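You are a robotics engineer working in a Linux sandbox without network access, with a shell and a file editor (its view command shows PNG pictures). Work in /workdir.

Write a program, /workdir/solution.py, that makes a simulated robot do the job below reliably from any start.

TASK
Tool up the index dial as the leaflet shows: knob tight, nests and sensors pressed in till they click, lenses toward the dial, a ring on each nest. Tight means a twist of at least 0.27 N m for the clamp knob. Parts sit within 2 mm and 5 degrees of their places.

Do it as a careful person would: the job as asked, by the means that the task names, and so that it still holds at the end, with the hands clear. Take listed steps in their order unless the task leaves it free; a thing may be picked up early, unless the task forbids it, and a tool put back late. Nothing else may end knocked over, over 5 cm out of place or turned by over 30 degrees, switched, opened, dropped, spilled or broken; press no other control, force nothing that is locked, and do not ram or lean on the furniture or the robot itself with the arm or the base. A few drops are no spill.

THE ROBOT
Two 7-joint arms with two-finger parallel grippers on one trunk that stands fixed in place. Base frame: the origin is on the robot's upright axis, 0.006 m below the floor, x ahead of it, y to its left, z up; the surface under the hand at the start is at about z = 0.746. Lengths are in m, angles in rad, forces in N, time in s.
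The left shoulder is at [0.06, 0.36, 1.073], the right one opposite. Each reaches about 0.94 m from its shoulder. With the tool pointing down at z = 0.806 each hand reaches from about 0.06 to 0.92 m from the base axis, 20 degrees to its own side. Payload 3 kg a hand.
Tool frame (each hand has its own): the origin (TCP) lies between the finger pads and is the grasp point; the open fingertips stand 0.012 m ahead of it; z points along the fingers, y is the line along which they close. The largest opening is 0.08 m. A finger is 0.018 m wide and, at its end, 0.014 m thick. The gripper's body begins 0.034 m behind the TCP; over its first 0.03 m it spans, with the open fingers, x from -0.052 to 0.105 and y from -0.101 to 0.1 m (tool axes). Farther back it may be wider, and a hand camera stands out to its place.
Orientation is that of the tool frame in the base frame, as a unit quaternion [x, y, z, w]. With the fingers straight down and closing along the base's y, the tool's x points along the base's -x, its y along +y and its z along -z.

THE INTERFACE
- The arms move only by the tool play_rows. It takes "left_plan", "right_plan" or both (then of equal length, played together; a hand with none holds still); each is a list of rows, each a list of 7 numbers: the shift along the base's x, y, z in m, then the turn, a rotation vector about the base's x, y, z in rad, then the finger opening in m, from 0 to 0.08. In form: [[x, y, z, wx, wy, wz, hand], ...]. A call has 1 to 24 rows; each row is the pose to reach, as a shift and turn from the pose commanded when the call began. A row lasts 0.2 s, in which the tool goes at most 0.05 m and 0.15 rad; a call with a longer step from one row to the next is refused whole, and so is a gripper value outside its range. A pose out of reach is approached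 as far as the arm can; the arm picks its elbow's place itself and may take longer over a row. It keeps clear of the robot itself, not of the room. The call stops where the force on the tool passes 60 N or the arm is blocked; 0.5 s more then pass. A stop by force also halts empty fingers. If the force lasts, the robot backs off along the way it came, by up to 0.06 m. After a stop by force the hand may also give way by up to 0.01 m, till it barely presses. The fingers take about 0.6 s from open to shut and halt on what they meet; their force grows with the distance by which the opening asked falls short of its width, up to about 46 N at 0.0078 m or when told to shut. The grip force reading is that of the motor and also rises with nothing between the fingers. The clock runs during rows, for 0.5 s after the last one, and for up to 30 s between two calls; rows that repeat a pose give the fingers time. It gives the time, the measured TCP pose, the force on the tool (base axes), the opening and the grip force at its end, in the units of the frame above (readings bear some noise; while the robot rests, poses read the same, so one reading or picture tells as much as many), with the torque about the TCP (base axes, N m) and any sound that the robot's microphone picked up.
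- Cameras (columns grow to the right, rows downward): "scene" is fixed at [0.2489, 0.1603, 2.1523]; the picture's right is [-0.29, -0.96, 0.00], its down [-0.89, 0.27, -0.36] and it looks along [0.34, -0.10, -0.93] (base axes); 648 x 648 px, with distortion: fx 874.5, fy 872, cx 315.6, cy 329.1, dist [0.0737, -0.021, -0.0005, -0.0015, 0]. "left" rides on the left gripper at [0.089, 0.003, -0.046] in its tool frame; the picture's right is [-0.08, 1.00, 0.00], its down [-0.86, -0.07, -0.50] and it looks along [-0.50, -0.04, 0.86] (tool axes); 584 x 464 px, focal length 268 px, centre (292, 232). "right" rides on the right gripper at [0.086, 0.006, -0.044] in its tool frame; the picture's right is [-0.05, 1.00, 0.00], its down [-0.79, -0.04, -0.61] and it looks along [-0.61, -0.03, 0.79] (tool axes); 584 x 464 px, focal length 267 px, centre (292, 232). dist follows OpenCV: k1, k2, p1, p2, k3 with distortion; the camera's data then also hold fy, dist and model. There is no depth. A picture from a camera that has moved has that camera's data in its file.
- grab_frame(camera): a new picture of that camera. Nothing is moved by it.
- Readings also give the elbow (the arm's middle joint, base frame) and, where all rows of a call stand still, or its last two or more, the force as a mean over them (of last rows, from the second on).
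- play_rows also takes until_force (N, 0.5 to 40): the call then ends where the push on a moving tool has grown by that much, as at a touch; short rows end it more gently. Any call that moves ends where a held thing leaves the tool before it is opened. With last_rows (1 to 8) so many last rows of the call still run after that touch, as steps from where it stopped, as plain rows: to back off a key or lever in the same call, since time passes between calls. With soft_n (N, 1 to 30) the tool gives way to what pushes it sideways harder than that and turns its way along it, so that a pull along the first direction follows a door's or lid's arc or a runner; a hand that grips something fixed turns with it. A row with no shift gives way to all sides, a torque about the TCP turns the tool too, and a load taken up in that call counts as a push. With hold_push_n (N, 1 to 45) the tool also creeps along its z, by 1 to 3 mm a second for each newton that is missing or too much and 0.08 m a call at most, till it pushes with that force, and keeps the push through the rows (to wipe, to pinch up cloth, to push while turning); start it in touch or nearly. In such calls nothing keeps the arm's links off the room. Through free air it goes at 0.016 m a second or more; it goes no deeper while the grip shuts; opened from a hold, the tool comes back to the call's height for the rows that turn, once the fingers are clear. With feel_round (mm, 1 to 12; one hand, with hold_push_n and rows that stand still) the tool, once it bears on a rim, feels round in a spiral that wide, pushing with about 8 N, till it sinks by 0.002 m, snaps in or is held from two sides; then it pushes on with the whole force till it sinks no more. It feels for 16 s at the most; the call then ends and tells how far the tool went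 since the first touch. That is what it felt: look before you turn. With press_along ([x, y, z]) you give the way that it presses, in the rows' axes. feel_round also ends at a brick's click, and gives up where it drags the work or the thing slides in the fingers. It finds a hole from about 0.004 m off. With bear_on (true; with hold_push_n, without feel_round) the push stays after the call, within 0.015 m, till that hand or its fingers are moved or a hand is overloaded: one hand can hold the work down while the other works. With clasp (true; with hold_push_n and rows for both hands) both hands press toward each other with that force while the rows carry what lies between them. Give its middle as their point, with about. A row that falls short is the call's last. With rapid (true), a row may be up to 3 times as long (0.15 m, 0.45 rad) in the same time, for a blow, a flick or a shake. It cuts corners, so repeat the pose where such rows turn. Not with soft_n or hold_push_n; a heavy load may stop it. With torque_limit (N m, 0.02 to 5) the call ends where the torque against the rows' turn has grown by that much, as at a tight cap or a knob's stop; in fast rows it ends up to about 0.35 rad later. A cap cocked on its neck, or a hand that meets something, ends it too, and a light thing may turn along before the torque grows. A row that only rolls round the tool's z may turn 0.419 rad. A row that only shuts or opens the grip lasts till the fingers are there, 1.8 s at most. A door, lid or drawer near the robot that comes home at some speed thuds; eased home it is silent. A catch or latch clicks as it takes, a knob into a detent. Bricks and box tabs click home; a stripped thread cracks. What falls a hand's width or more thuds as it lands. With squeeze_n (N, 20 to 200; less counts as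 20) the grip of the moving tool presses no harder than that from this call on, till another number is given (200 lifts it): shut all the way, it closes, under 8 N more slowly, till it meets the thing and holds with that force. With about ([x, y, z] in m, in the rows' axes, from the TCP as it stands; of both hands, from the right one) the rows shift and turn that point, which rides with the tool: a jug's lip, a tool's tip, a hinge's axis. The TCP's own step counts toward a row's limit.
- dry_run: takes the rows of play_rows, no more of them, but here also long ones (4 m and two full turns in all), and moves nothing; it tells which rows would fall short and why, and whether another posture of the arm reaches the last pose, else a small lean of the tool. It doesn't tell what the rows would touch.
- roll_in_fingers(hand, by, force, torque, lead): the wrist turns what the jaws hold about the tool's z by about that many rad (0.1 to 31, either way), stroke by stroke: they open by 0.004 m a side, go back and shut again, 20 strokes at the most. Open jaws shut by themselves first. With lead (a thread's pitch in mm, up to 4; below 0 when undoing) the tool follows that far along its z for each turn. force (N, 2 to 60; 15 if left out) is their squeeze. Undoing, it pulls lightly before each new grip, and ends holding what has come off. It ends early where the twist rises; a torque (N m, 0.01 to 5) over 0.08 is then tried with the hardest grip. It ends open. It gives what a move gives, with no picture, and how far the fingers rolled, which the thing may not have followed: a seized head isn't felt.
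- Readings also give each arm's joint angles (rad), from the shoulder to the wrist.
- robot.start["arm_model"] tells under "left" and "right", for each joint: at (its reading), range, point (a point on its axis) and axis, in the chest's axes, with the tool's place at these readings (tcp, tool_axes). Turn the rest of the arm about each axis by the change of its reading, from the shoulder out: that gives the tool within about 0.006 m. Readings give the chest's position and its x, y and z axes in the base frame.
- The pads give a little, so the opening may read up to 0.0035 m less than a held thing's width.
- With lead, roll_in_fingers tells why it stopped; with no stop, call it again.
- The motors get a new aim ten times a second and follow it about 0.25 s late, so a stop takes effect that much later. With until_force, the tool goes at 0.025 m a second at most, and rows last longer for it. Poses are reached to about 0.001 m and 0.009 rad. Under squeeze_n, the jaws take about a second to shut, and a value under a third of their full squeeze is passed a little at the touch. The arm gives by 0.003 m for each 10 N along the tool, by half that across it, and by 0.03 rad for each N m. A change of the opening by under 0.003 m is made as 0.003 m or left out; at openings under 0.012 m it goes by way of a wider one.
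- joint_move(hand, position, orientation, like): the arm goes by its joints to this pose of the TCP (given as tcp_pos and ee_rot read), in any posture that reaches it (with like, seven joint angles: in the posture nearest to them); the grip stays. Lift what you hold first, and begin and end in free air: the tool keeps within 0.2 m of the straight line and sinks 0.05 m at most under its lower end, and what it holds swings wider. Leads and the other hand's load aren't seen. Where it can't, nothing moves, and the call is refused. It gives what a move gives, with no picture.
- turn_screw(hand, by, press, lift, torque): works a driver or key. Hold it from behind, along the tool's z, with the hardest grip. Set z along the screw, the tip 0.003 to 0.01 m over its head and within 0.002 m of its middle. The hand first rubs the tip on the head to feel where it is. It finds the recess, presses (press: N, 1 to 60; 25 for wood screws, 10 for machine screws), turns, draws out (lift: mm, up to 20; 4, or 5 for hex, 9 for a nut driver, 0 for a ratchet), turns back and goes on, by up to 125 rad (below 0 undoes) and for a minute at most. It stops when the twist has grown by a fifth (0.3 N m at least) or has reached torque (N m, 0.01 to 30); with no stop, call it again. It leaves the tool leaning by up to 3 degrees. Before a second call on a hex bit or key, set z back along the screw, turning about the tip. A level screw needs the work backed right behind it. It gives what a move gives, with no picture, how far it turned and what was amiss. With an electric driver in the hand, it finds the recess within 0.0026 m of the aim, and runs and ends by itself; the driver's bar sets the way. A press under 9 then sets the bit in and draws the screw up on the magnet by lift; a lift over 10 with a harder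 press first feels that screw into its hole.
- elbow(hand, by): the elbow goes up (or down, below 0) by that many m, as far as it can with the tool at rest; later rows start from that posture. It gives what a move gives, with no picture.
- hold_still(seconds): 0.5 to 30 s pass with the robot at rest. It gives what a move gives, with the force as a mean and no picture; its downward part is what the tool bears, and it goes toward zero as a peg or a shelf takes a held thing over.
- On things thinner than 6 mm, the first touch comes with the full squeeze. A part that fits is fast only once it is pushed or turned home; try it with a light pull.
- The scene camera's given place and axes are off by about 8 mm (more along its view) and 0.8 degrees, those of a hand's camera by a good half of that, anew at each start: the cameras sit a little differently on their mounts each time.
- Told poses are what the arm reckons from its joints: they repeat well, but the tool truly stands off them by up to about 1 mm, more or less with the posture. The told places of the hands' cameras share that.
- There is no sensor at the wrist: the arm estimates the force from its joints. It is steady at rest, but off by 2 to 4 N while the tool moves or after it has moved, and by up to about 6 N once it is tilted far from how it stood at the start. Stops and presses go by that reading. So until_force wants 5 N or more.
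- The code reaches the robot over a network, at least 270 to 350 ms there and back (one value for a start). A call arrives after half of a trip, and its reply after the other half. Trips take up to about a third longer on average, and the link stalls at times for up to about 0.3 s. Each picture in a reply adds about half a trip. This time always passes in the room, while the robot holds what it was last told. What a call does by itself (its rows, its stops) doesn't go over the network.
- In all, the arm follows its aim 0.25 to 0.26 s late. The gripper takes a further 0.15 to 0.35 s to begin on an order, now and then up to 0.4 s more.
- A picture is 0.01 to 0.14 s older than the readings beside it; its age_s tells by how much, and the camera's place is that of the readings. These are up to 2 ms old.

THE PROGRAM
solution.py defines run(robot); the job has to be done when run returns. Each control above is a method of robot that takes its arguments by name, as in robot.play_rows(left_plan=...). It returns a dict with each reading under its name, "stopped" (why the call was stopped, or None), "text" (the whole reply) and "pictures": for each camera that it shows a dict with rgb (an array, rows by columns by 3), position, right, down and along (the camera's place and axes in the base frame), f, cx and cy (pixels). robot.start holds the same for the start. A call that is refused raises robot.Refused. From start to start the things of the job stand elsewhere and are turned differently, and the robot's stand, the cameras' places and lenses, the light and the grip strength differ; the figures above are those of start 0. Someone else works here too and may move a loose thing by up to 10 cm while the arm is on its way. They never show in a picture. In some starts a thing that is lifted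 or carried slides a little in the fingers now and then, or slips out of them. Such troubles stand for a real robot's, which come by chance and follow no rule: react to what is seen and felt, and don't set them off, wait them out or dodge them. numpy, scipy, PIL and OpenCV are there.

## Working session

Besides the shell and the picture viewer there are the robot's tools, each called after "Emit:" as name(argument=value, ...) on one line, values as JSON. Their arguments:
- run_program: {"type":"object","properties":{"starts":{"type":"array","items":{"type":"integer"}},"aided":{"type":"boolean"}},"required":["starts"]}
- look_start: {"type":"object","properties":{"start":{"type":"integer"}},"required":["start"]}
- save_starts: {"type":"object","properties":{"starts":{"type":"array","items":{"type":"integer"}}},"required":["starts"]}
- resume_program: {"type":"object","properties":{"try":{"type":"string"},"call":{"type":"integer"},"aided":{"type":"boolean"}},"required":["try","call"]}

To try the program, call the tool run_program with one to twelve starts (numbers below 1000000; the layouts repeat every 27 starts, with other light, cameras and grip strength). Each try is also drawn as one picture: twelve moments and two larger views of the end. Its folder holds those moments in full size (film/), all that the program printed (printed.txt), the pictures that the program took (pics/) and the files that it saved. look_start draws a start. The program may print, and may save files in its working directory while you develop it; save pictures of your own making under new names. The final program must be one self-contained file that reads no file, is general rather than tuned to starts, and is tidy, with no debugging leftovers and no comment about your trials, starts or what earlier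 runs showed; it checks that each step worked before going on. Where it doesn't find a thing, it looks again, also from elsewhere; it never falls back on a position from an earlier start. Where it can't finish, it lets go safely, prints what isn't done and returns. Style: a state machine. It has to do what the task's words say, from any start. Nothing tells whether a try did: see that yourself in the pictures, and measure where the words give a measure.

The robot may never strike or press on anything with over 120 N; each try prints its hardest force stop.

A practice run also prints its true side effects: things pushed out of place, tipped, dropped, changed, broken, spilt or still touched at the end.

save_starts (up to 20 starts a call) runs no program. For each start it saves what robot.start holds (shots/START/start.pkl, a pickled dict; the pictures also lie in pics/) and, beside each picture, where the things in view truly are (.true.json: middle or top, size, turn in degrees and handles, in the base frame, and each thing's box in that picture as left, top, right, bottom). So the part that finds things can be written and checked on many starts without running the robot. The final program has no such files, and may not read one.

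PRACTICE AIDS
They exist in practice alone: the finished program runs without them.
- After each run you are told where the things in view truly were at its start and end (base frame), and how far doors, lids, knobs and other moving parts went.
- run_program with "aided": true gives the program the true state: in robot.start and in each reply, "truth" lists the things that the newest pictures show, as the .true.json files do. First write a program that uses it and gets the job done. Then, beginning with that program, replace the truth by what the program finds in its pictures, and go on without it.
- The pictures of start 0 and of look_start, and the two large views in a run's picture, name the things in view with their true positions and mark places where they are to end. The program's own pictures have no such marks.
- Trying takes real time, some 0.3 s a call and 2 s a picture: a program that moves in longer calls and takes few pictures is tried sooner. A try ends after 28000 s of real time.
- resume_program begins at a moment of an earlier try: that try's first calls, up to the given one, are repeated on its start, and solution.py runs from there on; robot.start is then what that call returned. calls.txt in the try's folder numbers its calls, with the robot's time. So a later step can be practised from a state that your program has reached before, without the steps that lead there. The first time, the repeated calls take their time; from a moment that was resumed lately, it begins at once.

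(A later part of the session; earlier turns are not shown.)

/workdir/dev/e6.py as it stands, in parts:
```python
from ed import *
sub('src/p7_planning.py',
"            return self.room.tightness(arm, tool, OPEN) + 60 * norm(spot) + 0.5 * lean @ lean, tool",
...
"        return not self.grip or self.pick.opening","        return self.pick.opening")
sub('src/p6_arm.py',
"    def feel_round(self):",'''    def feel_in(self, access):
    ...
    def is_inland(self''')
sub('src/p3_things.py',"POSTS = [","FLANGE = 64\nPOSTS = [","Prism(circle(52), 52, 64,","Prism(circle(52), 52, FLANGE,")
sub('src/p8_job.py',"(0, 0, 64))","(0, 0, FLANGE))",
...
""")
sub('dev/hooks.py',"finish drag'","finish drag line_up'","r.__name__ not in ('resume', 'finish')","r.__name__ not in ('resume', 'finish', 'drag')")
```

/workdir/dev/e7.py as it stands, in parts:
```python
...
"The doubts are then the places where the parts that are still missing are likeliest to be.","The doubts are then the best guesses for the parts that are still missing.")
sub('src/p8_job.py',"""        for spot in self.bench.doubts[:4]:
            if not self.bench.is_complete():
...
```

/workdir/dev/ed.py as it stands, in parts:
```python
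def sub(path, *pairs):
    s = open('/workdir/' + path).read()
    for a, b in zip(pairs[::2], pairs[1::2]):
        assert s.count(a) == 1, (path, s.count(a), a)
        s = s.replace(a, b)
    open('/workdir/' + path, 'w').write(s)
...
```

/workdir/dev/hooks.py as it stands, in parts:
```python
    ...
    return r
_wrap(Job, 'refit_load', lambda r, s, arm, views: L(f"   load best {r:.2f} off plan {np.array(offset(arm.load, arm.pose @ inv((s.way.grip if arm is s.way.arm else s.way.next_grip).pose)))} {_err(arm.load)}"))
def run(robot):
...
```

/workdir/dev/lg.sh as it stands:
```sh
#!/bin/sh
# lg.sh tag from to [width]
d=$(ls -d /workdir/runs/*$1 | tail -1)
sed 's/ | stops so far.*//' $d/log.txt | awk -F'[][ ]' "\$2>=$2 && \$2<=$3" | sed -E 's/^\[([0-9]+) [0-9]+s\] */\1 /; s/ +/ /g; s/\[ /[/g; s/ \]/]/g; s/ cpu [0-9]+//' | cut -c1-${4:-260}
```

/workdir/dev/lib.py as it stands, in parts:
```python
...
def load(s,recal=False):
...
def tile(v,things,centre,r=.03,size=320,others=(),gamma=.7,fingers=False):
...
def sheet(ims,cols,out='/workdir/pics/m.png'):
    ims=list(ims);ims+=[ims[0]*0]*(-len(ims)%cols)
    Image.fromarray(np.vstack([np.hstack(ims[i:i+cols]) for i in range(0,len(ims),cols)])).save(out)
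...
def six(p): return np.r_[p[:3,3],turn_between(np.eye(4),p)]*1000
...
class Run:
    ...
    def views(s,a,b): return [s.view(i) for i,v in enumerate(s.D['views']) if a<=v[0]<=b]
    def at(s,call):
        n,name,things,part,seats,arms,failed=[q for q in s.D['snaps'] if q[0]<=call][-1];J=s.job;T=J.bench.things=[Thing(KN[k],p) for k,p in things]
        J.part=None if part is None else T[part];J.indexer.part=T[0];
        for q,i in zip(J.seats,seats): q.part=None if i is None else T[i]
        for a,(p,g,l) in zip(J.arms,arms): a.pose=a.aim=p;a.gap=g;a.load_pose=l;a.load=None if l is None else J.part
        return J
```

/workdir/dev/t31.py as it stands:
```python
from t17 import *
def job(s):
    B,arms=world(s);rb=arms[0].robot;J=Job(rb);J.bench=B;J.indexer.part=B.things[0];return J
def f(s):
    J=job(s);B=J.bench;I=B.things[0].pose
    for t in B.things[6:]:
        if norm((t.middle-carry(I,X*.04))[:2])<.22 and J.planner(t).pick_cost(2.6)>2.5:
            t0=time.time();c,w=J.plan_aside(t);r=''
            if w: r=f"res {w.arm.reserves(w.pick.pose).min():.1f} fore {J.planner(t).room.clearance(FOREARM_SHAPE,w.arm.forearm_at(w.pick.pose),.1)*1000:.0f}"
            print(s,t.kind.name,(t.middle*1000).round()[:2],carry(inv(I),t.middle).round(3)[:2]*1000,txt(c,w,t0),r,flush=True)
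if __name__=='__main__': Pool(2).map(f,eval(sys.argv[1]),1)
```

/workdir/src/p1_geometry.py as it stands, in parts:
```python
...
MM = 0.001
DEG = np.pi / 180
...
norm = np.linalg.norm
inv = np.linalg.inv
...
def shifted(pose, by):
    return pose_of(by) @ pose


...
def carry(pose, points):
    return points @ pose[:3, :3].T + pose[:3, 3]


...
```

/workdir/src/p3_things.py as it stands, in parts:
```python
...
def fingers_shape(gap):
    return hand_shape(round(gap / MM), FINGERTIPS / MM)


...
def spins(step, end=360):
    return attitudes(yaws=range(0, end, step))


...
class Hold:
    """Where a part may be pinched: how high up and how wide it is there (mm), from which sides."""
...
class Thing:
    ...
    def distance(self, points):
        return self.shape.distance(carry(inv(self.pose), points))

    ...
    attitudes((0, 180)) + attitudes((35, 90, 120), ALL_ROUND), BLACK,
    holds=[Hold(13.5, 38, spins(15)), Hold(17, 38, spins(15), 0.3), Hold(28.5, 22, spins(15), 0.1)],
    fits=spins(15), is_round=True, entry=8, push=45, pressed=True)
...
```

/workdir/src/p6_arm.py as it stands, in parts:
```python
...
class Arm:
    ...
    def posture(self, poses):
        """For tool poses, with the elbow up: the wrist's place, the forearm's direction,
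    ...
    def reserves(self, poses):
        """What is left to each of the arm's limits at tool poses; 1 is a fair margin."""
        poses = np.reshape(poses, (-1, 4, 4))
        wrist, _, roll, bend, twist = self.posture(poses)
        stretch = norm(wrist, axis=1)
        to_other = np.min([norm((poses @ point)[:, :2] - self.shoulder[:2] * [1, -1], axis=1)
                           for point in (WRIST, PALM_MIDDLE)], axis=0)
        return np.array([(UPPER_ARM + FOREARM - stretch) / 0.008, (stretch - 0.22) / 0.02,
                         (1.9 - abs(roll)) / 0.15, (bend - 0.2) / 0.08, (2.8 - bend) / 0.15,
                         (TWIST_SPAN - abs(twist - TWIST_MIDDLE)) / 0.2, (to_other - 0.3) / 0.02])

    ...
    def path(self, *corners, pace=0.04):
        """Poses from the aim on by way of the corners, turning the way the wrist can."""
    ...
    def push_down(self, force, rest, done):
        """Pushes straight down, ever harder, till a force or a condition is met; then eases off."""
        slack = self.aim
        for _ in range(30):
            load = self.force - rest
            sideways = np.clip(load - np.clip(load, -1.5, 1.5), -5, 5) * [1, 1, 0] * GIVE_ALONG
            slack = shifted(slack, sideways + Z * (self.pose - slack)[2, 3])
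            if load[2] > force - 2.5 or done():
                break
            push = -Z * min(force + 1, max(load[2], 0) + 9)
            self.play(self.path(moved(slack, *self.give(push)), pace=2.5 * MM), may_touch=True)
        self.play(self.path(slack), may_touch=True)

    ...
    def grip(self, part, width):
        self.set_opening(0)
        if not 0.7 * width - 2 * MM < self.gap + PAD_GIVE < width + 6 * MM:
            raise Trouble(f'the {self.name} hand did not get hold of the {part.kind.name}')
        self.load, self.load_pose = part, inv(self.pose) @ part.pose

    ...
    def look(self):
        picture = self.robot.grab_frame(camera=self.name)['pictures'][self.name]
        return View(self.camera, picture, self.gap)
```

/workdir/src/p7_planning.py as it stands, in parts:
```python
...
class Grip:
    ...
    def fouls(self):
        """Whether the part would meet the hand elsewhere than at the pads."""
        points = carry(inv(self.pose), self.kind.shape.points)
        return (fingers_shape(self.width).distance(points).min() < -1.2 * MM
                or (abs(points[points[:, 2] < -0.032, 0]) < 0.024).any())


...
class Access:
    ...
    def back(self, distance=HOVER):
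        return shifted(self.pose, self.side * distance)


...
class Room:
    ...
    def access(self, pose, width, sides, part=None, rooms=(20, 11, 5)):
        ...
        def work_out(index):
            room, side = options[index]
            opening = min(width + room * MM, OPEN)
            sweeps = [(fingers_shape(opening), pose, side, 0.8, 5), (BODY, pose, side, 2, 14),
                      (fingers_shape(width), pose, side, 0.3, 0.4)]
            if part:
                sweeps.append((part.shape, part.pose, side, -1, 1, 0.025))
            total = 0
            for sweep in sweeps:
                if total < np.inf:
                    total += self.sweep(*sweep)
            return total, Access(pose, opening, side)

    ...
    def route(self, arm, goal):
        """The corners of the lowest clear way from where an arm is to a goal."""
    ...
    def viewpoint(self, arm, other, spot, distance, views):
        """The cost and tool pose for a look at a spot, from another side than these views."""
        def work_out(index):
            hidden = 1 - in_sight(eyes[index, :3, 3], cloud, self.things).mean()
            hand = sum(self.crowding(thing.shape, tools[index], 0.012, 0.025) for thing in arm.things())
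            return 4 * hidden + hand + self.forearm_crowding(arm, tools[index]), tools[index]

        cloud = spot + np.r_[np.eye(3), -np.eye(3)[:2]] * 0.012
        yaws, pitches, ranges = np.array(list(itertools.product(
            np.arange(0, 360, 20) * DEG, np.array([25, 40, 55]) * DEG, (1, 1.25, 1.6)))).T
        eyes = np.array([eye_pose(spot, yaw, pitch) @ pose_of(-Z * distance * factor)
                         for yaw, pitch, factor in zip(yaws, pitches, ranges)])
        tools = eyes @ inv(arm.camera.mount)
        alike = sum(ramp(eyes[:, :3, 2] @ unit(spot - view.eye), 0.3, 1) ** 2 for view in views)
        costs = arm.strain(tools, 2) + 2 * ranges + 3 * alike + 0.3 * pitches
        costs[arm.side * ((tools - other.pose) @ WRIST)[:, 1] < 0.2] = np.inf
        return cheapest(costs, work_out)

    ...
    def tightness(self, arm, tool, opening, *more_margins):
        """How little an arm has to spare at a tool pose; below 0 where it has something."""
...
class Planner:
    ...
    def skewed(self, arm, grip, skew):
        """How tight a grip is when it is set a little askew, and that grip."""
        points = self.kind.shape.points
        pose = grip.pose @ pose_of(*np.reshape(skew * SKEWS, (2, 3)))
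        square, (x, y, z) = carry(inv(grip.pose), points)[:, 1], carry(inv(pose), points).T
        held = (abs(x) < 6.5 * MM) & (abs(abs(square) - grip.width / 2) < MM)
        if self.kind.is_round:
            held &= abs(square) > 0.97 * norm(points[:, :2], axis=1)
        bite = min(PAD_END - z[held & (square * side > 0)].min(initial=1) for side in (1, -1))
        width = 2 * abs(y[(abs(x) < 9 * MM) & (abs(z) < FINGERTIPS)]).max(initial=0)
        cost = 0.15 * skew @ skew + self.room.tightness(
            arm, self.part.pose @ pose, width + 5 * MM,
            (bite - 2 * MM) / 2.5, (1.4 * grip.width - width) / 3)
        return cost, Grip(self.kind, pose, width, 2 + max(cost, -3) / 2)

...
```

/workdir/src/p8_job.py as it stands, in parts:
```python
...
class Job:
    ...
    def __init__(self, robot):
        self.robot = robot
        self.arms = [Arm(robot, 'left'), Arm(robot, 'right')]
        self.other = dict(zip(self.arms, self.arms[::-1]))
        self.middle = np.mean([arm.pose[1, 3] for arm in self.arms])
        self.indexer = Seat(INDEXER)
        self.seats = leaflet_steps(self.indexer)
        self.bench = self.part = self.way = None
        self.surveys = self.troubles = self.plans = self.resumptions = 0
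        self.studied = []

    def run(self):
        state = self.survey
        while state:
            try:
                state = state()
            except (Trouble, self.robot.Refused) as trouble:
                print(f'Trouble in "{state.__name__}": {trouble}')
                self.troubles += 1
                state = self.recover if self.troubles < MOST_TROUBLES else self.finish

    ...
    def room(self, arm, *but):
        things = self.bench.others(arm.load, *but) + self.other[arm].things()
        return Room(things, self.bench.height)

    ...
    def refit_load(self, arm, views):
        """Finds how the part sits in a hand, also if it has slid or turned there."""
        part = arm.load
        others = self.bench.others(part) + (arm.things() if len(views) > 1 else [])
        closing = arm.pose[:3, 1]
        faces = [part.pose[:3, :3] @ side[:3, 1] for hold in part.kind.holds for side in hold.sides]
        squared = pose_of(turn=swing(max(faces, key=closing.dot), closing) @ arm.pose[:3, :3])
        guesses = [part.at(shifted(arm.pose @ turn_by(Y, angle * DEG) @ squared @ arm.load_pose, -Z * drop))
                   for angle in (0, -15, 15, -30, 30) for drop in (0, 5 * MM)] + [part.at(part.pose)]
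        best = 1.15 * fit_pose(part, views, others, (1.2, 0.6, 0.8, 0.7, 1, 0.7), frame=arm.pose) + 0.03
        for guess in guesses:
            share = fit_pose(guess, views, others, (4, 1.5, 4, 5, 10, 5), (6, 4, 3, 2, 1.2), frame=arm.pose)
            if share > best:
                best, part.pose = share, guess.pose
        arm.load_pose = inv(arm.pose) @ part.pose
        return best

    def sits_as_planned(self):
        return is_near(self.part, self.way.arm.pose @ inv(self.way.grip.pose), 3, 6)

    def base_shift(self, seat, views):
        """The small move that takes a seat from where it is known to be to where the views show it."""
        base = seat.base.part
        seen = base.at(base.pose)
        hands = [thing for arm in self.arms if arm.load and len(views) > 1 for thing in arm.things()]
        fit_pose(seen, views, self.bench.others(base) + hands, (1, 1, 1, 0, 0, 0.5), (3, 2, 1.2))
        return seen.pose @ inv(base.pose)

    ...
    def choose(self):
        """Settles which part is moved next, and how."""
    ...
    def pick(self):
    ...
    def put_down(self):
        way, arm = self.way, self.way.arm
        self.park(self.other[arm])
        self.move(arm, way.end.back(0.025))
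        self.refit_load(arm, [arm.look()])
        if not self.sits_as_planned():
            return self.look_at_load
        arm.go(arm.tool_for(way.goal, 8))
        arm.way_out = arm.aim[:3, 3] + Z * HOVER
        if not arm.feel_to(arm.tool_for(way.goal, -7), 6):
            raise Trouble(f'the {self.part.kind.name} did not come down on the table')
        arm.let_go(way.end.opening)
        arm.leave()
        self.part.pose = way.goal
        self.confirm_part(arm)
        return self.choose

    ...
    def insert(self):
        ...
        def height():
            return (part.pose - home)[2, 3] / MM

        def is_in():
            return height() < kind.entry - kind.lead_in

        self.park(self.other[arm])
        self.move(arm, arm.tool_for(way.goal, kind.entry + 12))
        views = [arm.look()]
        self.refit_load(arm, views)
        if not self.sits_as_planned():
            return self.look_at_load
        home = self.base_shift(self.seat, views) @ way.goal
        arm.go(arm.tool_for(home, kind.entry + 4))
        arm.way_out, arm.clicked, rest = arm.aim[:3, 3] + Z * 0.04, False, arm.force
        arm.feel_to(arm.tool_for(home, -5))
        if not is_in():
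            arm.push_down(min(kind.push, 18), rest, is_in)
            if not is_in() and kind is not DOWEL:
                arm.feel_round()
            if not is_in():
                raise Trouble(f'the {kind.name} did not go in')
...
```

View /workdir/pics/m.png

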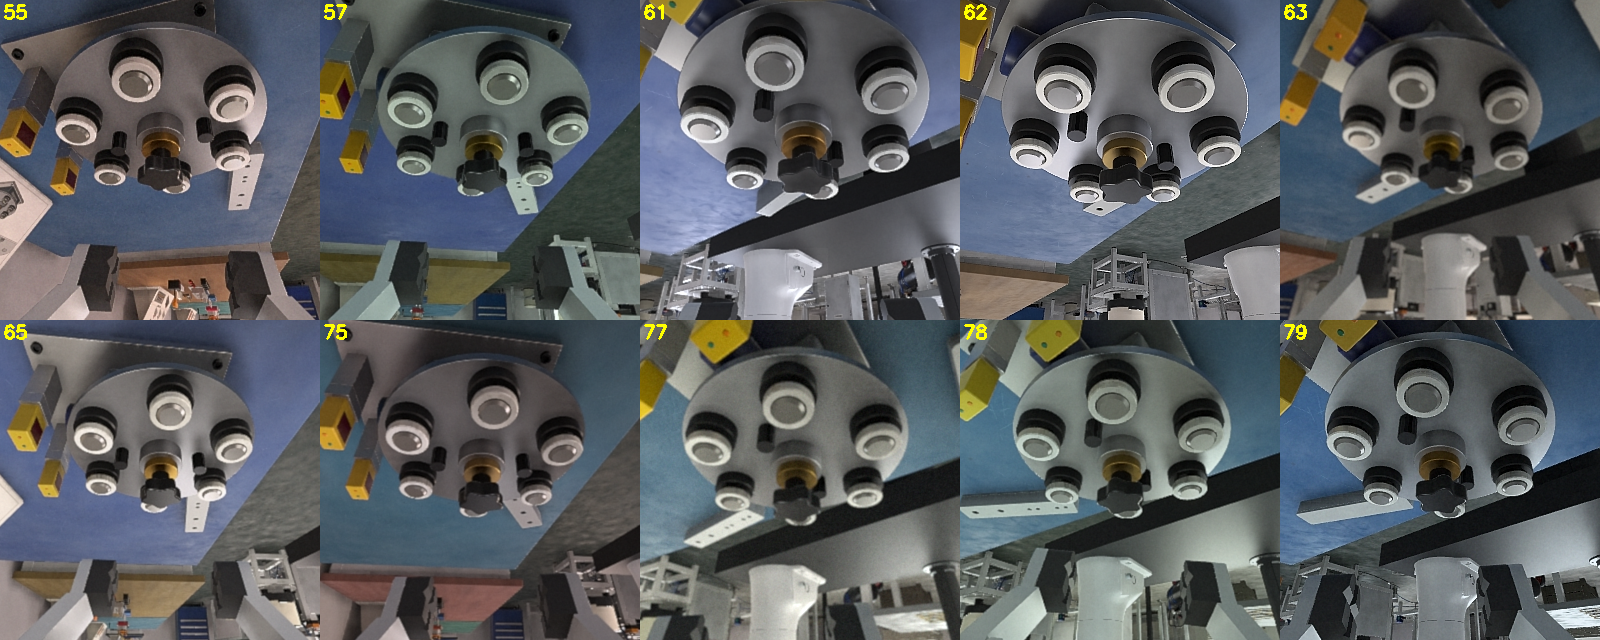

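```bash
cd /workdir; dev/lg.sh 016_start62 118 160 700 | grep -E "dowel at|feel_to|push_down|load best"; echo;  dev/lg.sh 016_start77 200 262 700 | grep -E "dowel at|feel_to|push_down|load best"; echo; dev/lg.sh 016_start61 205 250 200 | grep -E "dowel at|feel_to|push_down|load best|grip"; cd dev; cat > t36.py <<'E'
from lib import *
R=Run('016_start78')
for c in (609,631):
    J=R.at(c);q=[q for q in R.D['snaps'] if q[0]==c][0]
    for a,f in zip(J.arms,q[6]): a.failed=f
    J.studied=[];J.choose();w=J.way;a=w.arm;goal=w.pick.back();room=J.room(a)
    print(a.name,six(a.aim),six(goal),a.reserves(a.aim).T,a.reserves(goal).T,[x[0] for x in a.posture(a.aim[None])[2:]],[x[0] for x in a.posture(goal[None])[2:]])
    for pull in (0,.2,.4):
      for lift in (0,.1,.2,.3):
        ends=a.aim,goal;tops=[shifted(e,Z*max(0,room.height+.05+lift-e[2,3])) for e in ends];pulled=[shifted(t,(a.parking-t)[:3,3]*pull) for t in tops]
        print(pull,lift,a.reserves(a.path(tops[0],*pulled,tops[1],goal,pace=.015)).min(1))
    try: room.route(a,goal);print('ok')
    except Trouble as e: print(e)
E
python t36.py
```

```text
119 feel_to False lag [0.1 -0.4 -0.3] F [2.6 0. 1.5] gap 34.3
122 feel_to False lag [-0. -0.2 -0.3] F [0.9 -0.1 -0.5] gap 12.5
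127 load best 0.79 off plan [0.5 0.2] est-true [1.7 0.1 1.3] tilt 0.2/0
129 feel_to True rel [1. -0. 15.9] lag [0.2 0.7 0.] F [1.3 -1. 1.] gap 12.5
132 push_down rel [0.2 -0.9 12.6] lag [-0.4 -0.2 -0.1] F [0.8 -1. 2.4] gap 12.5 40.4(0,-2,10) 37.2(2,-0,14) 37.1(1,-1,2)
147 push_down rel [0.9 -0.3 -0.7] lag [0.7 1.2 0.] F [2.5 1.5 1.6] gap 12.7 37.1(1,-1,13) 37.1(2,-1,20) 36.0(2,-1,26) 34.5(2,-1,31) 33.4(-0,-3,37) 30.5(3,0,38) 25.7(4,1,36) 23.8(3,-0,0) 23.8(2,-1,10) 23.8(0,-2,19) 23.8(2,-1,26) 23.8(2,-2,34) 23.8(-0,-3,42) 23.8(1,-2,45) 23.8(2,2,2)
152 feel_to True rel [0.7 0.7 50.8] lag [0.7 0.6 -0.] F [1.9 -0.5 2.2] gap 0.0
159 push_down rel [0.3 0.3 50.8] lag [0.2 0.3 0.2] F [2.3 -0.4 4.3] gap 0.0 41.8(3,1,12) 41.7(1,-0,22) 41.6(2,0,30) 41.6(2,-2,38) 41.6(3,-0,47) 41.6(0,-2,52) 41.8(2,-0,4)

200 dowel at [551.8 369.9 752.1] tilt 0: left insert w14 c0.1 tcp [0. 0. 33.] lean 0,0 open 34 to [410.9 -39.6 787.4]
207 feel_to False lag [0.1 -0.4 0.2] F [-1. 0.5 -1.1] gap 33.9
210 feel_to False lag [-0.1 -0.1 -0.2] F [-1. -0.2 -1.3] gap 12.9
214 load best 0.65 off plan [0.4 0.2] est-true [0.3 0.6 0.2] tilt 0.1/0
216 feel_to True rel [0.1 0.6 12.9] lag [0.6 -0.2 0.] F [1.2 0.1 -5.8] gap 12.9
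234 push_down rel [0.1 0.2 -0.5] lag [-0.1 -0.6 0.] F [-1.3 -2.8 -1.] gap 12.9 33.3(-0,0,3) 33.3(1,2,8) 33.3(1,2,12) 32.6(1,0,15) 31.0(2,0,15) 30.5(-2,2,18) 30.0(-2,2,22) 27.4(-1,1,22) 24.4(2,-3,18) 24.0(-3,3,24) 21.4(-2,1,24) 20.0(-0,0,-1) 20.0(-4,-0,9) 20.0(-4,0,18) 20.0(-4,3,29) 20.0(-3,2,40) 20.0(-3,2,47) 20.0(-1,-3,-1)
240 feel_to True rel [0.6 -0.1 50.2] lag [0.6 -0.1 0.] F [-0.2 -0.5 0.5] gap 0.0
247 push_down rel [0.4 0.3 50.1] lag [0.6 -0.7 0.2] F [-0.2 -1.9 3.3] gap 0.0 37.5(-1,0,10) 37.4(-0,1,18) 37.4(-2,2,28) 37.4(-1,0,37) 37.4(-0,1,47) 37.3(-2,3,52) 37.5(-0,-2,3)
259 feel_to False lag [0.1 0.1 -0.] F [-0.1 0. -0.2] gap 54.0
262 feel_to False lag [0.7 0.2 0.1] F [-0.8 -0.2 -1.] gap 32.5

209 feel_to False lag [0.1 -0.4 0.7] F [0.1 0.1 -0.8] gap 34.1
211 grip lag [-0.2 -0.2 -0.1] F [0.1 0.9 -1.4] gap 12.7
212 feel_to False lag [0.1 -0. -0.2] F [0.6 1.8 -2.3] gap 12.7
217 load best 0.55 off plan [8.9 31.5] est-true [9.2 0.6 1.5] tilt 31.7/0
223 load best 0.41 off plan [2.9 5.6] est-true [-2.4 -0.3 -0.2] tilt 5.8/0
223 dowel at [500.6 -77.3 839.8] tilt 6: left insert w14 c0.0 tcp [-3.3 -5.3 37.4] lean -,36 open 0 to [502.8 -76.5 790.9]
227 load best 0.56 off plan [11.6 26.5] est-true [8.8 0.9 0.6] tilt 26.5/5
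232 load best 0.32 off plan [0.3 1.9] est-true [-2.5 0.1 0.3] tilt 2.0/5
232 dowel at [503.5 -76.9 840.3] tilt 2: left insert w14 c0.0 tcp [-3.4 -5.6 37.3] lean -,38 open 0 to [502.8 -76.5 790.9]
236 load best 0.52 off plan [1.1 12.5] est-true [-1.7 -0. 1.1] tilt 12.5/7
241 load best 0.43 off plan [1.1 12.5] est-true [-1.6 -0.1 0.9] tilt 12.6/7
241 dowel at [503.4 -77.1 840.9] tilt 13: left insert w14 c0.0 tcp [-0.7 -1.5 37.7] lean -,25 open 0 to [502.8 -76.5 790.9]
245 load best 0.47 off plan [1.1 4.5] est-true [0.3 0. -0.6] tilt 4.3/5
247 feel_to True rel [0.2 -0.1 12.1] lag [-0.1 -0.5 -0.] F [-0.3 2. -2.3] gap 12.4
right [ 407.   -396.9   863.1  3027.23   -9.18 -443.83] [  321.81  -396.59   830.89 -1346.13 -2573.56  -177.22] [[49.51  5.17 11.7   7.05 13.57  2.27 26.81]] [[62.17  0.1  10.06  3.76 15.33  7.66 25.91]] [np.float64(-0.14570233613107572), np.float64(0.7638523123741232), np.float64(-3.0912448598060545)] [np.float64(0.39133563089038126), np.float64(0.5011078167292276), np.float64(0.44346555275541466)]
0 0 [49.97  0.1  10.06  3.76 13.65  2.85 25.91]
0 0.1 [49.27 -0.03 10.06  3.76 13.04  2.2  25.91]
0 0.2 [46.02 -0.03 10.06  3.76 10.98  2.02 25.91]
0 0.3 [39.76 -0.03 10.06  3.76  8.97  1.91 25.91]
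0.2 0 [50.18 -0.21 10.06  3.76 12.71  1.66 25.91]
0.2 0.1 [49.27 -0.03 10.06  3.76 12.24  1.6  25.91]
0.2 0.2 [46.02 -0.03 10.06  3.76 10.27  1.43 25.91]
0.2 0.3 [39.76 -0.03 10.06  3.76  8.69  1.31 25.91]
0.4 0 [50.24 -0.21 10.06  3.76 11.7   0.9  25.91]
0.4 0.1 [49.27 -0.03 10.06  3.76 11.04  0.86 25.91]
0.4 0.2 [46.02 -0.03 10.06  3.76  9.7   0.71 25.91]
0.4 0.3 [39.76 -0.03 10.06  3.76  8.55  0.6  25.91]
there is no clear way for the right arm
right [ 406.3  -397.3   863.1  3025.11   -6.12 -443.97] [  322.05  -393.     830.6   1182.86 -2646.18   155.73] [[49.59  5.13 11.67  7.05 13.58  2.27 26.81]] [[62.68 -0.1   9.56  3.48 15.48 12.47 23.64]] [np.float64(-0.14934709087604714), np.float64(0.7636519929071695), np.float64(-3.0907997399299307)] [np.float64(-0.4663323215136807), np.float64(0.47871110613729895), np.float64(-0.5194764393141326)]
0 0 [50.36 -0.1   9.56  3.48 13.69  2.96 23.64]
0 0.1 [49.35 -0.28  9.56  3.48 13.04  2.2  23.64]
0 0.2 [46.09 -0.28  9.56  3.48 10.98  2.02 23.64]
0 0.3 [39.83 -0.28  9.56  3.48  9.08  1.9  23.64]
0.2 0 [50.26 -1.13  9.56  3.48 12.71  1.66 23.64]
0.2 0.1 [49.35 -0.63  9.56  3.48 12.24  1.6  23.64]
0.2 0.2 [46.09 -0.28  9.56  3.48 10.53  1.42 23.64]
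0.2 0.3 [39.83 -0.28  9.56  3.48  8.99  1.3  23.64]
0.4 0 [50.32 -1.22  9.56  3.48 11.71  0.9  23.64]
0.4 0.1 [49.35 -0.62  9.56  3.48 11.35  0.85 23.64]
0.4 0.2 [46.09 -0.28  9.56  3.48 10.08  0.71 23.64]
0.4 0.3 [39.83 -0.28  9.56  3.48  8.94  0.6  23.64]
there is no clear way for the right arm
```

```bash
cd /workdir; for s in 55 57 61 62 63 65 75 77 78 79; do dev/lg.sh 016_start$s 0 9999 200 | grep -B2 "== look_at_load" | grep -E "refit_load|load best" | sed "s/^/$s: /" | sed -E 's/moved \[[^]]*\] \[[^]]*\]//'; done; cd dev; cat > t37.py <<'E'
from lib import *
R=Run('016_start61');ims=[]
for c in (217,223,227,232):
    J=R.at(c);t=J.part
    for v in R.views(c-5,c)[-3:]:
        T=[a for a in v.truth if a['name']=='pull dowel' and norm(t.middle-a['centre'])<.03]
        ims+=[tile(v,[t],t.middle,.04,260),tile(v,[],t.middle,.04,260)]
sheet(ims[:18],6)
E
python t37.py
```

```text
55: 55 refit_load nest v[18] share 0.30 col 0.93  est-true [1.7 0.6 0.7] tilt 0.1/6
55: 55 load best 0.50 off plan [4. 7.1] est-true [-1.7 -0.6 0.1] tilt 7.1/6
55: 439 refit_load nest v[90] share 0.40 col 0.96  
55: 439 load best 0.56 off plan [7.4 4.5] 
61: 109 refit_load sensor v[29] share 0.16 col 0.72  est-true [0.8 -2.2 -0.9] tilt 90.4/90
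61: 109 load best 0.50 off plan [2.6 7.3] est-true [-0.1 -0.2 -0.3] tilt 89.7/90
61: 217 refit_load dowel v[47] share 0.39 col 0.97  est-true [0.2 -0.1 0.1] tilt 0.3/0
61: 217 load best 0.55 off plan [8.9 31.5] est-true [9.2 0.6 1.5] tilt 31.7/0
61: 227 refit_load dowel v[51] share 0.19 col 0.95  est-true [-2.9 0.2 0.5] tilt 0.2/5
61: 227 load best 0.56 off plan [11.6 26.5] est-true [8.8 0.9 0.6] tilt 26.5/5
61: 236 refit_load dowel v[55] share 0.17 col 0.93  est-true [-2.5 0.3 0.5] tilt 0.0/7
61: 236 load best 0.52 off plan [1.1 12.5] est-true [-1.7 -0. 1.1] tilt 12.5/7
65: 314 refit_load sensor v[66] share 0.56 col 0.65  est-true [-0.3 -0.8 0.8] tilt 90.1/90
65: 314 load best 0.70 off plan [3.7 21.7] est-true [0.9 0.7 -2.6] tilt 90.5/90
75: 72 refit_load nest v[22] share 0.31 col 0.89  
75: 72 load best 0.46 off plan [3.2 4.2] 
75: 473 refit_load nest v[99] share 0.33 col 0.91  est-true [-0.4 0.7 -0.5] tilt 0.3/3
75: 473 load best 0.59 off plan [3.8 3.1] est-true [0.9 -1.8 0.] tilt 3.7/3
77: 55 refit_load sensor v[18] share 0.35 col 0.78  est-true [1.6 -1.2 0.2] tilt 89.9/89
77: 55 load best 0.47 off plan [0.9 6.1] est-true [1.1 -1.1 -0.] tilt 88.4/89
77: 89 refit_load sensor v[27] share 0.24 col 0.69  est-true [0.4 0.1 -3.6] tilt 90.3/86
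77: 89 load best 0.72 off plan [2.9 24.] est-true [0.5 0.2 -0.8] tilt 86.3/86
77: 483 refit_load nest v[91] share 0.26 col 0.97  
77: 483 load best 0.49 off plan [3.1 5.5] 
78: 89 refit_load sensor v[26] share 0.39 col 0.80  est-true [-1.9 1.6 0.3] tilt 89.9/90
78: 89 load best 0.74 off plan [2.8 9.4] est-true [-0.1 0.5 -1.5] tilt 90.1/90
78: 406 refit_load sensor v[85] share 0.53 col 0.67  est-true [-0.6 -0.1 1.2] tilt 0.1/0
78: 406 load best 0.65 off plan [3.2 1.1] est-true [1.6 -0.1 -1.] tilt 1.0/0
78: 512 refit_load nest v[107] share 0.36 col 0.94  
78: 512 load best 0.53 off plan [2.1 8.2] 
78: 568 refit_load nest v[119] share 0.12 col 0.48  est-true [4.9 6.9 -0.6] tilt 0.2/0
78: 568 load best 0.48 off plan [8. 7.3] est-true [0.1 0.9 -1.6] tilt 7.1/0
79: 55 refit_load sensor v[18] share 0.28 col 0.90  est-true [3.4 2.7 0.3] tilt 90.1/90
79: 55 load best 0.63 off plan [10.8 34.] est-true [-5.2 6.5 -6.] tilt 62.7/90
79: 63 refit_load sensor v[22] share 0.39 col 0.91  est-true [-1.1 -2. 0.] tilt 90.4/91
79: 63 load best 0.66 off plan [9. 27.9] est-true [-5.8 1.8 -6.9] tilt 63.7/91
79: 276 refit_load sensor v[56] share 0.50 col 0.75  est-true [-1.7 -0. 1.6] tilt 0.2/1
79: 276 load best 0.65 off plan [4.5 0.7] est-true [1.2 0.2 -1.6] tilt 0.7/1
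```

View /workdir/pics/m.png

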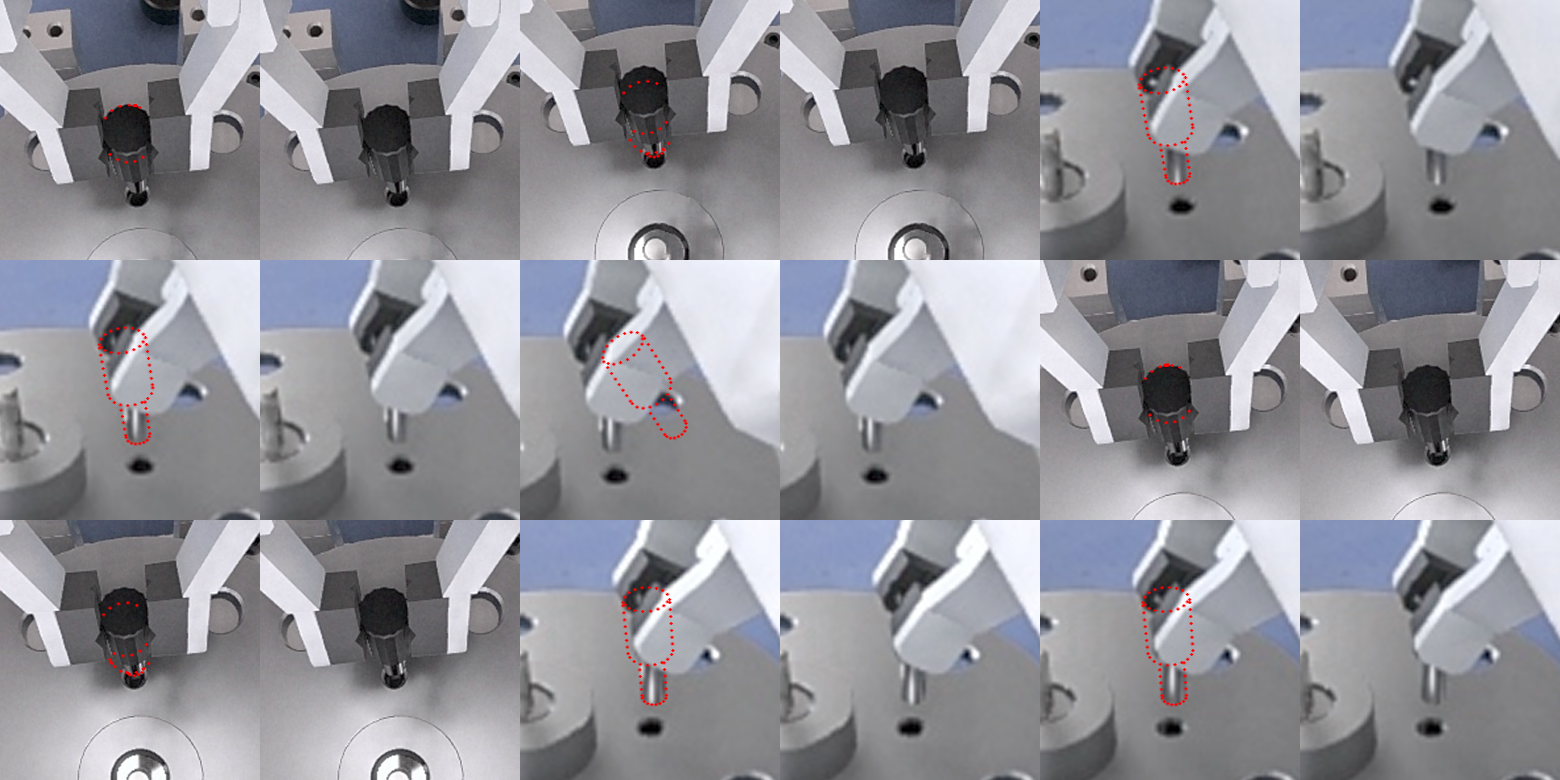

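```bash
cd /workdir; grep -h "roll_in" runs/016_start{55,57,78}/log.txt | cut -c1-420; cd dev; cat > e8.py <<'E'
from ed import *
sub('src/p3_things.py',"Hold(28.5, 22, spins(15), 0.1)]","Hold(29, 22, spins(15), 0.9)]")
sub('src/p6_arm.py',
"""        stretch = norm(wrist, axis=1)
""","""        stretch, outward = norm(wrist, axis=1), norm(wrist[:, :2], axis=1)
""","(stretch - 0.22) / 0.02","(outward - 0.22) / 0.02","pace=2.5 * MM), may_touch","pace=1.2 * MM), may_touch")
sub('src/p7_planning.py',
'''        """Whether the part would meet the hand elsewhere than at the pads."""
        points = carry(inv(self.pose), self.kind.shape.points)
        return (fingers_shape(self.width).distance(points).min() < -1.2 * MM
''','''        """Whether the part would meet the hand elsewhere than at the pads."""
        points = carry(inv(self.pose), self.kind.shape.points)
        wider = points[abs(points[:, 1]) > self.width / 2 + MM]
        return (fingers_shape(self.width).distance(wider).min(initial=1) < MM
''',
"sweeps.append((part.shape, part.pose, side, -1, 1, 0.025))","sweeps.append((part.shape, part.pose, side, -1, 1, max(25, part.kind.entry) * MM))",
"""        cost = 0.15 * skew @ skew + self.room.tightness(
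            arm, self.part.pose @ pose, width + 5 * MM,
""","""        wider = np.c_[x, y, z][abs(square) > grip.width / 2 + MM]
        cost = 0.15 * skew @ skew + self.room.tightness(
            arm, self.part.pose @ pose, width + 5 * MM,
            fingers_shape(grip.width).distance(wider).min(initial=1) / 1.5,
""",
"np.array([25, 40, 55]) * DEG","np.arange(25, 71 if other.load else 56, 15) * DEG")
sub('src/p8_job.py',
"    def base_shift(self",'''    def may_have_slid(self, arm, view):
        """Whether a hand's own view casts doubt on a load that the other hand hasn't just seen."""
        if self.last_states[0] == self.look_at_load:
            return False
        before = arm.load_pose
        self.refit_load(arm, [view])
        if self.sits_as_planned():
            return False
        arm.load_pose, arm.load.pose = before, arm.pose @ before
        return True

    def base_shift(self''',
"""        self.refit_load(arm, [arm.look()])
        if not self.sits_as_planned():
""","""        if self.may_have_slid(arm, arm.look()):
""",
"""        views = [arm.look()]
        self.refit_load(arm, views)
        if not self.sits_as_planned():
            return self.look_at_load
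        home = self.base_shift(self.seat, views) @ way.goal
""","""        view = arm.look()
        if self.may_have_slid(arm, view):
            return self.look_at_load
        home = self.base_shift(self.seat, [view]) @ way.goal
""",
"        self.studied = []\n","        self.studied, self.last_states = [], collections.deque(maxlen=3)\n",
"            try:\n                state = state()","            self.last_states.append(state)\n            try:\n                state = state()",
"""        arm.load_pose = inv(arm.pose) @ part.pose
        return best
""","""        arm.load_pose = inv(arm.pose) @ part.pose
""")
sub('dev/hooks.py',"load best {r:.2f} off plan","load best off plan")
E
python e8.py; time python t31.py "[54,55,57,75]"
```

```text
[256 648s]    >> roll_in_fingers fingers rolled: 18.675 | strokes: 7
[257 716s]    >> roll_in_fingers fingers rolled: 15.708 | strokes: 6
[258 753s]    >> roll_in_fingers fingers rolled: 3.648 | strokes: 4 | stopped: the twist at the wrist rose to the torque asked for
[272 649s]    >> roll_in_fingers fingers rolled: 18.326 | strokes: 7
[273 715s]    >> roll_in_fingers fingers rolled: 15.708 | strokes: 6
[274 753s]    >> roll_in_fingers fingers rolled: 4.084 | strokes: 4 | stopped: the twist at the wrist rose to the torque asked for
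[306 693s]    >> roll_in_fingers fingers rolled: 18.151 | strokes: 7
[307 762s]    >> roll_in_fingers fingers rolled: 15.708 | strokes: 6
[308 802s]    >> roll_in_fingers fingers rolled: 4.102 | strokes: 4 | stopped: the twist at the wrist rose to the torque asked for
55 sensor [568. -41.] [-95. -17.] lp2.2(13,13,w46+20)[16s] res 2.2 fore 100
54 sensor [696. -93.] [   2. -102.] rp1.5(2,2,w27+20)[19s] res 6.5 fore 99
55 nest [876. -38.] [213. -33.] rp5.7(34,34,w22+20)[7s] res 1.0 fore 21
54 sensor [841. -70.] [147. -80.] NONE! 
57 sensor [645. -25.] [-24. -72.] lp3.2(7,7,w53+20)[17s] res 8.0 fore 84
57 sensor [866. 140.] [198.  93.] lp2.6(17,17,w44+20)[4s] res 1.6 fore 27
75 nest [844. -41.] [196.  38.] rp4.1(22,22,w26+20)[16s] res 2.2 fore 37
57 nest [863.  50.] [195.   3.] lp6.1(22,22,w24+20)[9s] res 0.5 fore 34
real	1m5.920s
user	2m5.958s
sys	0m0.793s
```

```bash
cd /workdir && ls && wc -l src/* && cat dev/build.sh && cat dev/hooks.py
```

```text
data
dev
pics
runs
shots
solution.py
src
start0
tools_truth.py
   100 src/p1_geometry.py
   122 src/p2_shapes.py
   195 src/p3_things.py
   262 src/p4_views.py
   311 src/p5_bench.py
   253 src/p6_arm.py
   488 src/p7_planning.py
   552 src/p8_job.py
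  2283 total
#!/bin/sh
# build.sh [dev]  -> solution.py (with practice hooks if 'dev')
cd /workdir; cat src/p*.py > solution.py
[ "$1" = dev ] && cat dev/hooks.py >> solution.py
python -c "import ast;ast.parse(open('/workdir/solution.py').read())" && wc -l solution.py


# ======== practice hooks (not part of the solution) ========
import pickle, time, traceback, sys
np.set_printoptions(precision=1, suppress=True, linewidth=200)
cv2.setNumThreads(1)
_LOG = open('log.txt', 'w'); _S = dict(t=0, n=0, truth=[], job=None, pics=0); _SNAP = []; _VIEWS = []
def L(*a): print(f"[{_S['n']} {_S['t']:.0f}s]", *a, file=_LOG, flush=True)
class _Robot:
    def __init__(s, r): s.r = r; s.start = r.start; s.Refused = r.Refused
    def __getattr__(s, name):
        def call(**k):
            _S['n'] += 1
            o = getattr(s.r, name)(**k); _S['t'] = o.get('t', _S['t'])
            if name == 'elbow': L('   elbow', k['hand'], _S.get('q' + k['hand']), np.array(o[k['hand'] + '_joint angles']))
            for n in ('left', 'right'):
                if n + '_joint angles' in o: _S['q' + n] = np.array(o[n + '_joint angles'])
                if n + '_plan' in k and sys._getframe(2).f_code.co_name == 'push_down': _S.setdefault('push', []).append('%.1f(%.0f,%.0f,%.0f)' % ((o[n + '_tcp_pos'][2] * 1000) % 100, *o[n + '_wrist_force']))
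            if name == 'elbow': pass
            elif name == 'grab_frame': _S['truth'] = o.get('truth') or []
            else:
                extra = [l for l in o['text'].split('\n') if not l.startswith(('t:', 'left_', 'right_', 'chest', 'left joints', 'right joints', 'stops so far')) and 'as was asked' not in l and l.strip()]
                if extra: L('   >>', name, ' | '.join(extra)[:400])
            return o
        return call
def _err(t):
    names = {'dial plate': 'dial plate', 'dowel': 'pull dowel', 'washer': 'thick washer', 'ring': 'sample ring', 'sensor': 'ring sensor', 'knob': 'clamp knob', 'nest': 'ring nest'}
    c = [a for a in _S['truth'] if a['name'] == names.get(t.kind.name) and norm(t.middle - a['centre']) < .02]
    return f"est-true {(t.middle - c[0]['centre']) * 1000} tilt {tilt_of(t.pose) / DEG:.1f}/{c[0]['tilt']}" if c else ''
def _wrap(owner, name, after):
    f = getattr(owner, name) if not isinstance(owner, dict) else owner[name]
    @functools.wraps(f)
    def g(*a, **k):
        r = f(*a, **k); after(r, *a, **k); return r
    if isinstance(owner, dict): owner[name] = g
    else: setattr(owner, name, g)
def _lean(p): return round(180 - tilt_of(p) / DEG)
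def _state(name):
    f = getattr(Job, name)
    @functools.wraps(f)
    def g(s):
        L('==', name, s.part.kind.name if s.part else '', f'cpu {time.process_time():.0f}')
        if s.bench: _SNAP.append((_S['n'], name, [(t.kind.name, t.pose) for t in s.bench.things], s.bench.things.index(s.part) if s.part in s.bench.things else None, [s.bench.things.index(q.part) if q.part else None for q in s.seats], [(a.pose, a.gap, a.load_pose if a.load else None) for a in s.arms], [list(a.failed) for a in s.arms]))
        try: r = f(s)
        except Exception as e: L('!! TROUBLE', repr(e)); raise
        w = s.way
        if name == 'choose' and w and s.seat and r.__name__ not in ('resume', 'finish', 'drag'):
            L(f"   {s.part.kind.name} at {s.part.middle * 1000} tilt {tilt_of(s.part.pose) / DEG:.0f}: {w.arm.name} {w.step} w{w.grip.width * 1000:.0f} c{w.grip.cost:.1f} tcp {w.grip.pose[:3, 3] * 1000} lean {_lean(w.pick.pose) if w.pick else '-'},{_lean(w.end.pose)} open {w.pick.opening * 1000 if w.pick else 0:.0f} to {w.goal[:3, 3] * 1000}")
        if name in ('survey', 'search'): L('   stock', len(s.bench.things), 'z', round(s.bench.height, 4))
        return r
    setattr(Job, name, g)
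for _n in 'survey search choose study resume pick put_down hand_over look_at_load insert tighten press check inspect recover finish drag line_up'.split():
    if hasattr(Job, _n): _state(_n)
def _arm(tag):
    def after(r, a, *x, **k):
        j = _S['job']; h = ''
        if j.seat and j.indexer.part and j.part and norm((j.seat.pose - a.pose)[:2, 3]) < .04:
            h = f"rel {((a.load.pose if a.load else a.pose) - j.seat.pose)[:3, 3] * 1000}"
        L(f"   {tag} {r if r is not None else ''} {h} lag {(a.pose - a.aim)[:3, 3] * 1000} F {a.force} gap {a.gap * 1000:.1f}", *_S.pop('push', []))
    return after
for _n in 'feel_to feel_round push_down grip screw_on'.split(): _wrap(Arm, _n, _arm(_n))
def _look(v, a):
    v.n = len(_VIEWS); _VIEWS.append((_S['n'], a.name, cv2.imencode('.jpg', v.rgb, [1, 97])[1], v.told, v.focal, v.centre, a.gap, _S['truth']))
_wrap(Arm, 'look', _look)
_fit = fit_pose
def fit_pose(thing, views, *a, **k):
    p = thing.pose; r = _fit(thing, views, *a, **k); fr = sys._getframe(1)
    if fr.f_code.co_name.startswith('<'): fr = fr.f_back
    who = fr.f_code.co_name
    if who in ('confirm_part', 'base_shift', 'is_seated', 'check') or (who == 'refit_load' and thing is _S['job'].part):
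        L(f"   {who} {thing.kind.name} v{[getattr(v, 'n', -1) for v in views]} share {r:.2f} col {colour_match(thing, views, a[0])[0][0]:.2f} moved {(thing.middle - thing.at(p).middle) * 1000} {turn_between(p, thing.pose) / DEG} {_err(thing)}")
    return r
_wrap(Job, 'refit_load', lambda r, s, arm, views: L(f"   load best off plan {np.array(offset(arm.load, arm.pose @ inv((s.way.grip if arm is s.way.arm else s.way.next_grip).pose)))} {_err(arm.load)}"))
def run(robot):
    job = _S['job'] = Job(_Robot(robot))
    try: job.run()
    except Exception: L('!! CRASH', traceback.format_exc()); print(traceback.format_exc()[-600:])
    L('end', f'cpu {time.process_time():.0f}')
    b = job.bench
    pickle.dump(dict(start={k: v for k, v in robot.start.items() if k not in ('left', 'right', 'scene')}, snaps=_SNAP, views=_VIEWS, cams=[vars(a.camera) for a in job.arms], bench=b and (b.height, b.bare, b.inland)), open('dump.pkl', 'wb'))
```

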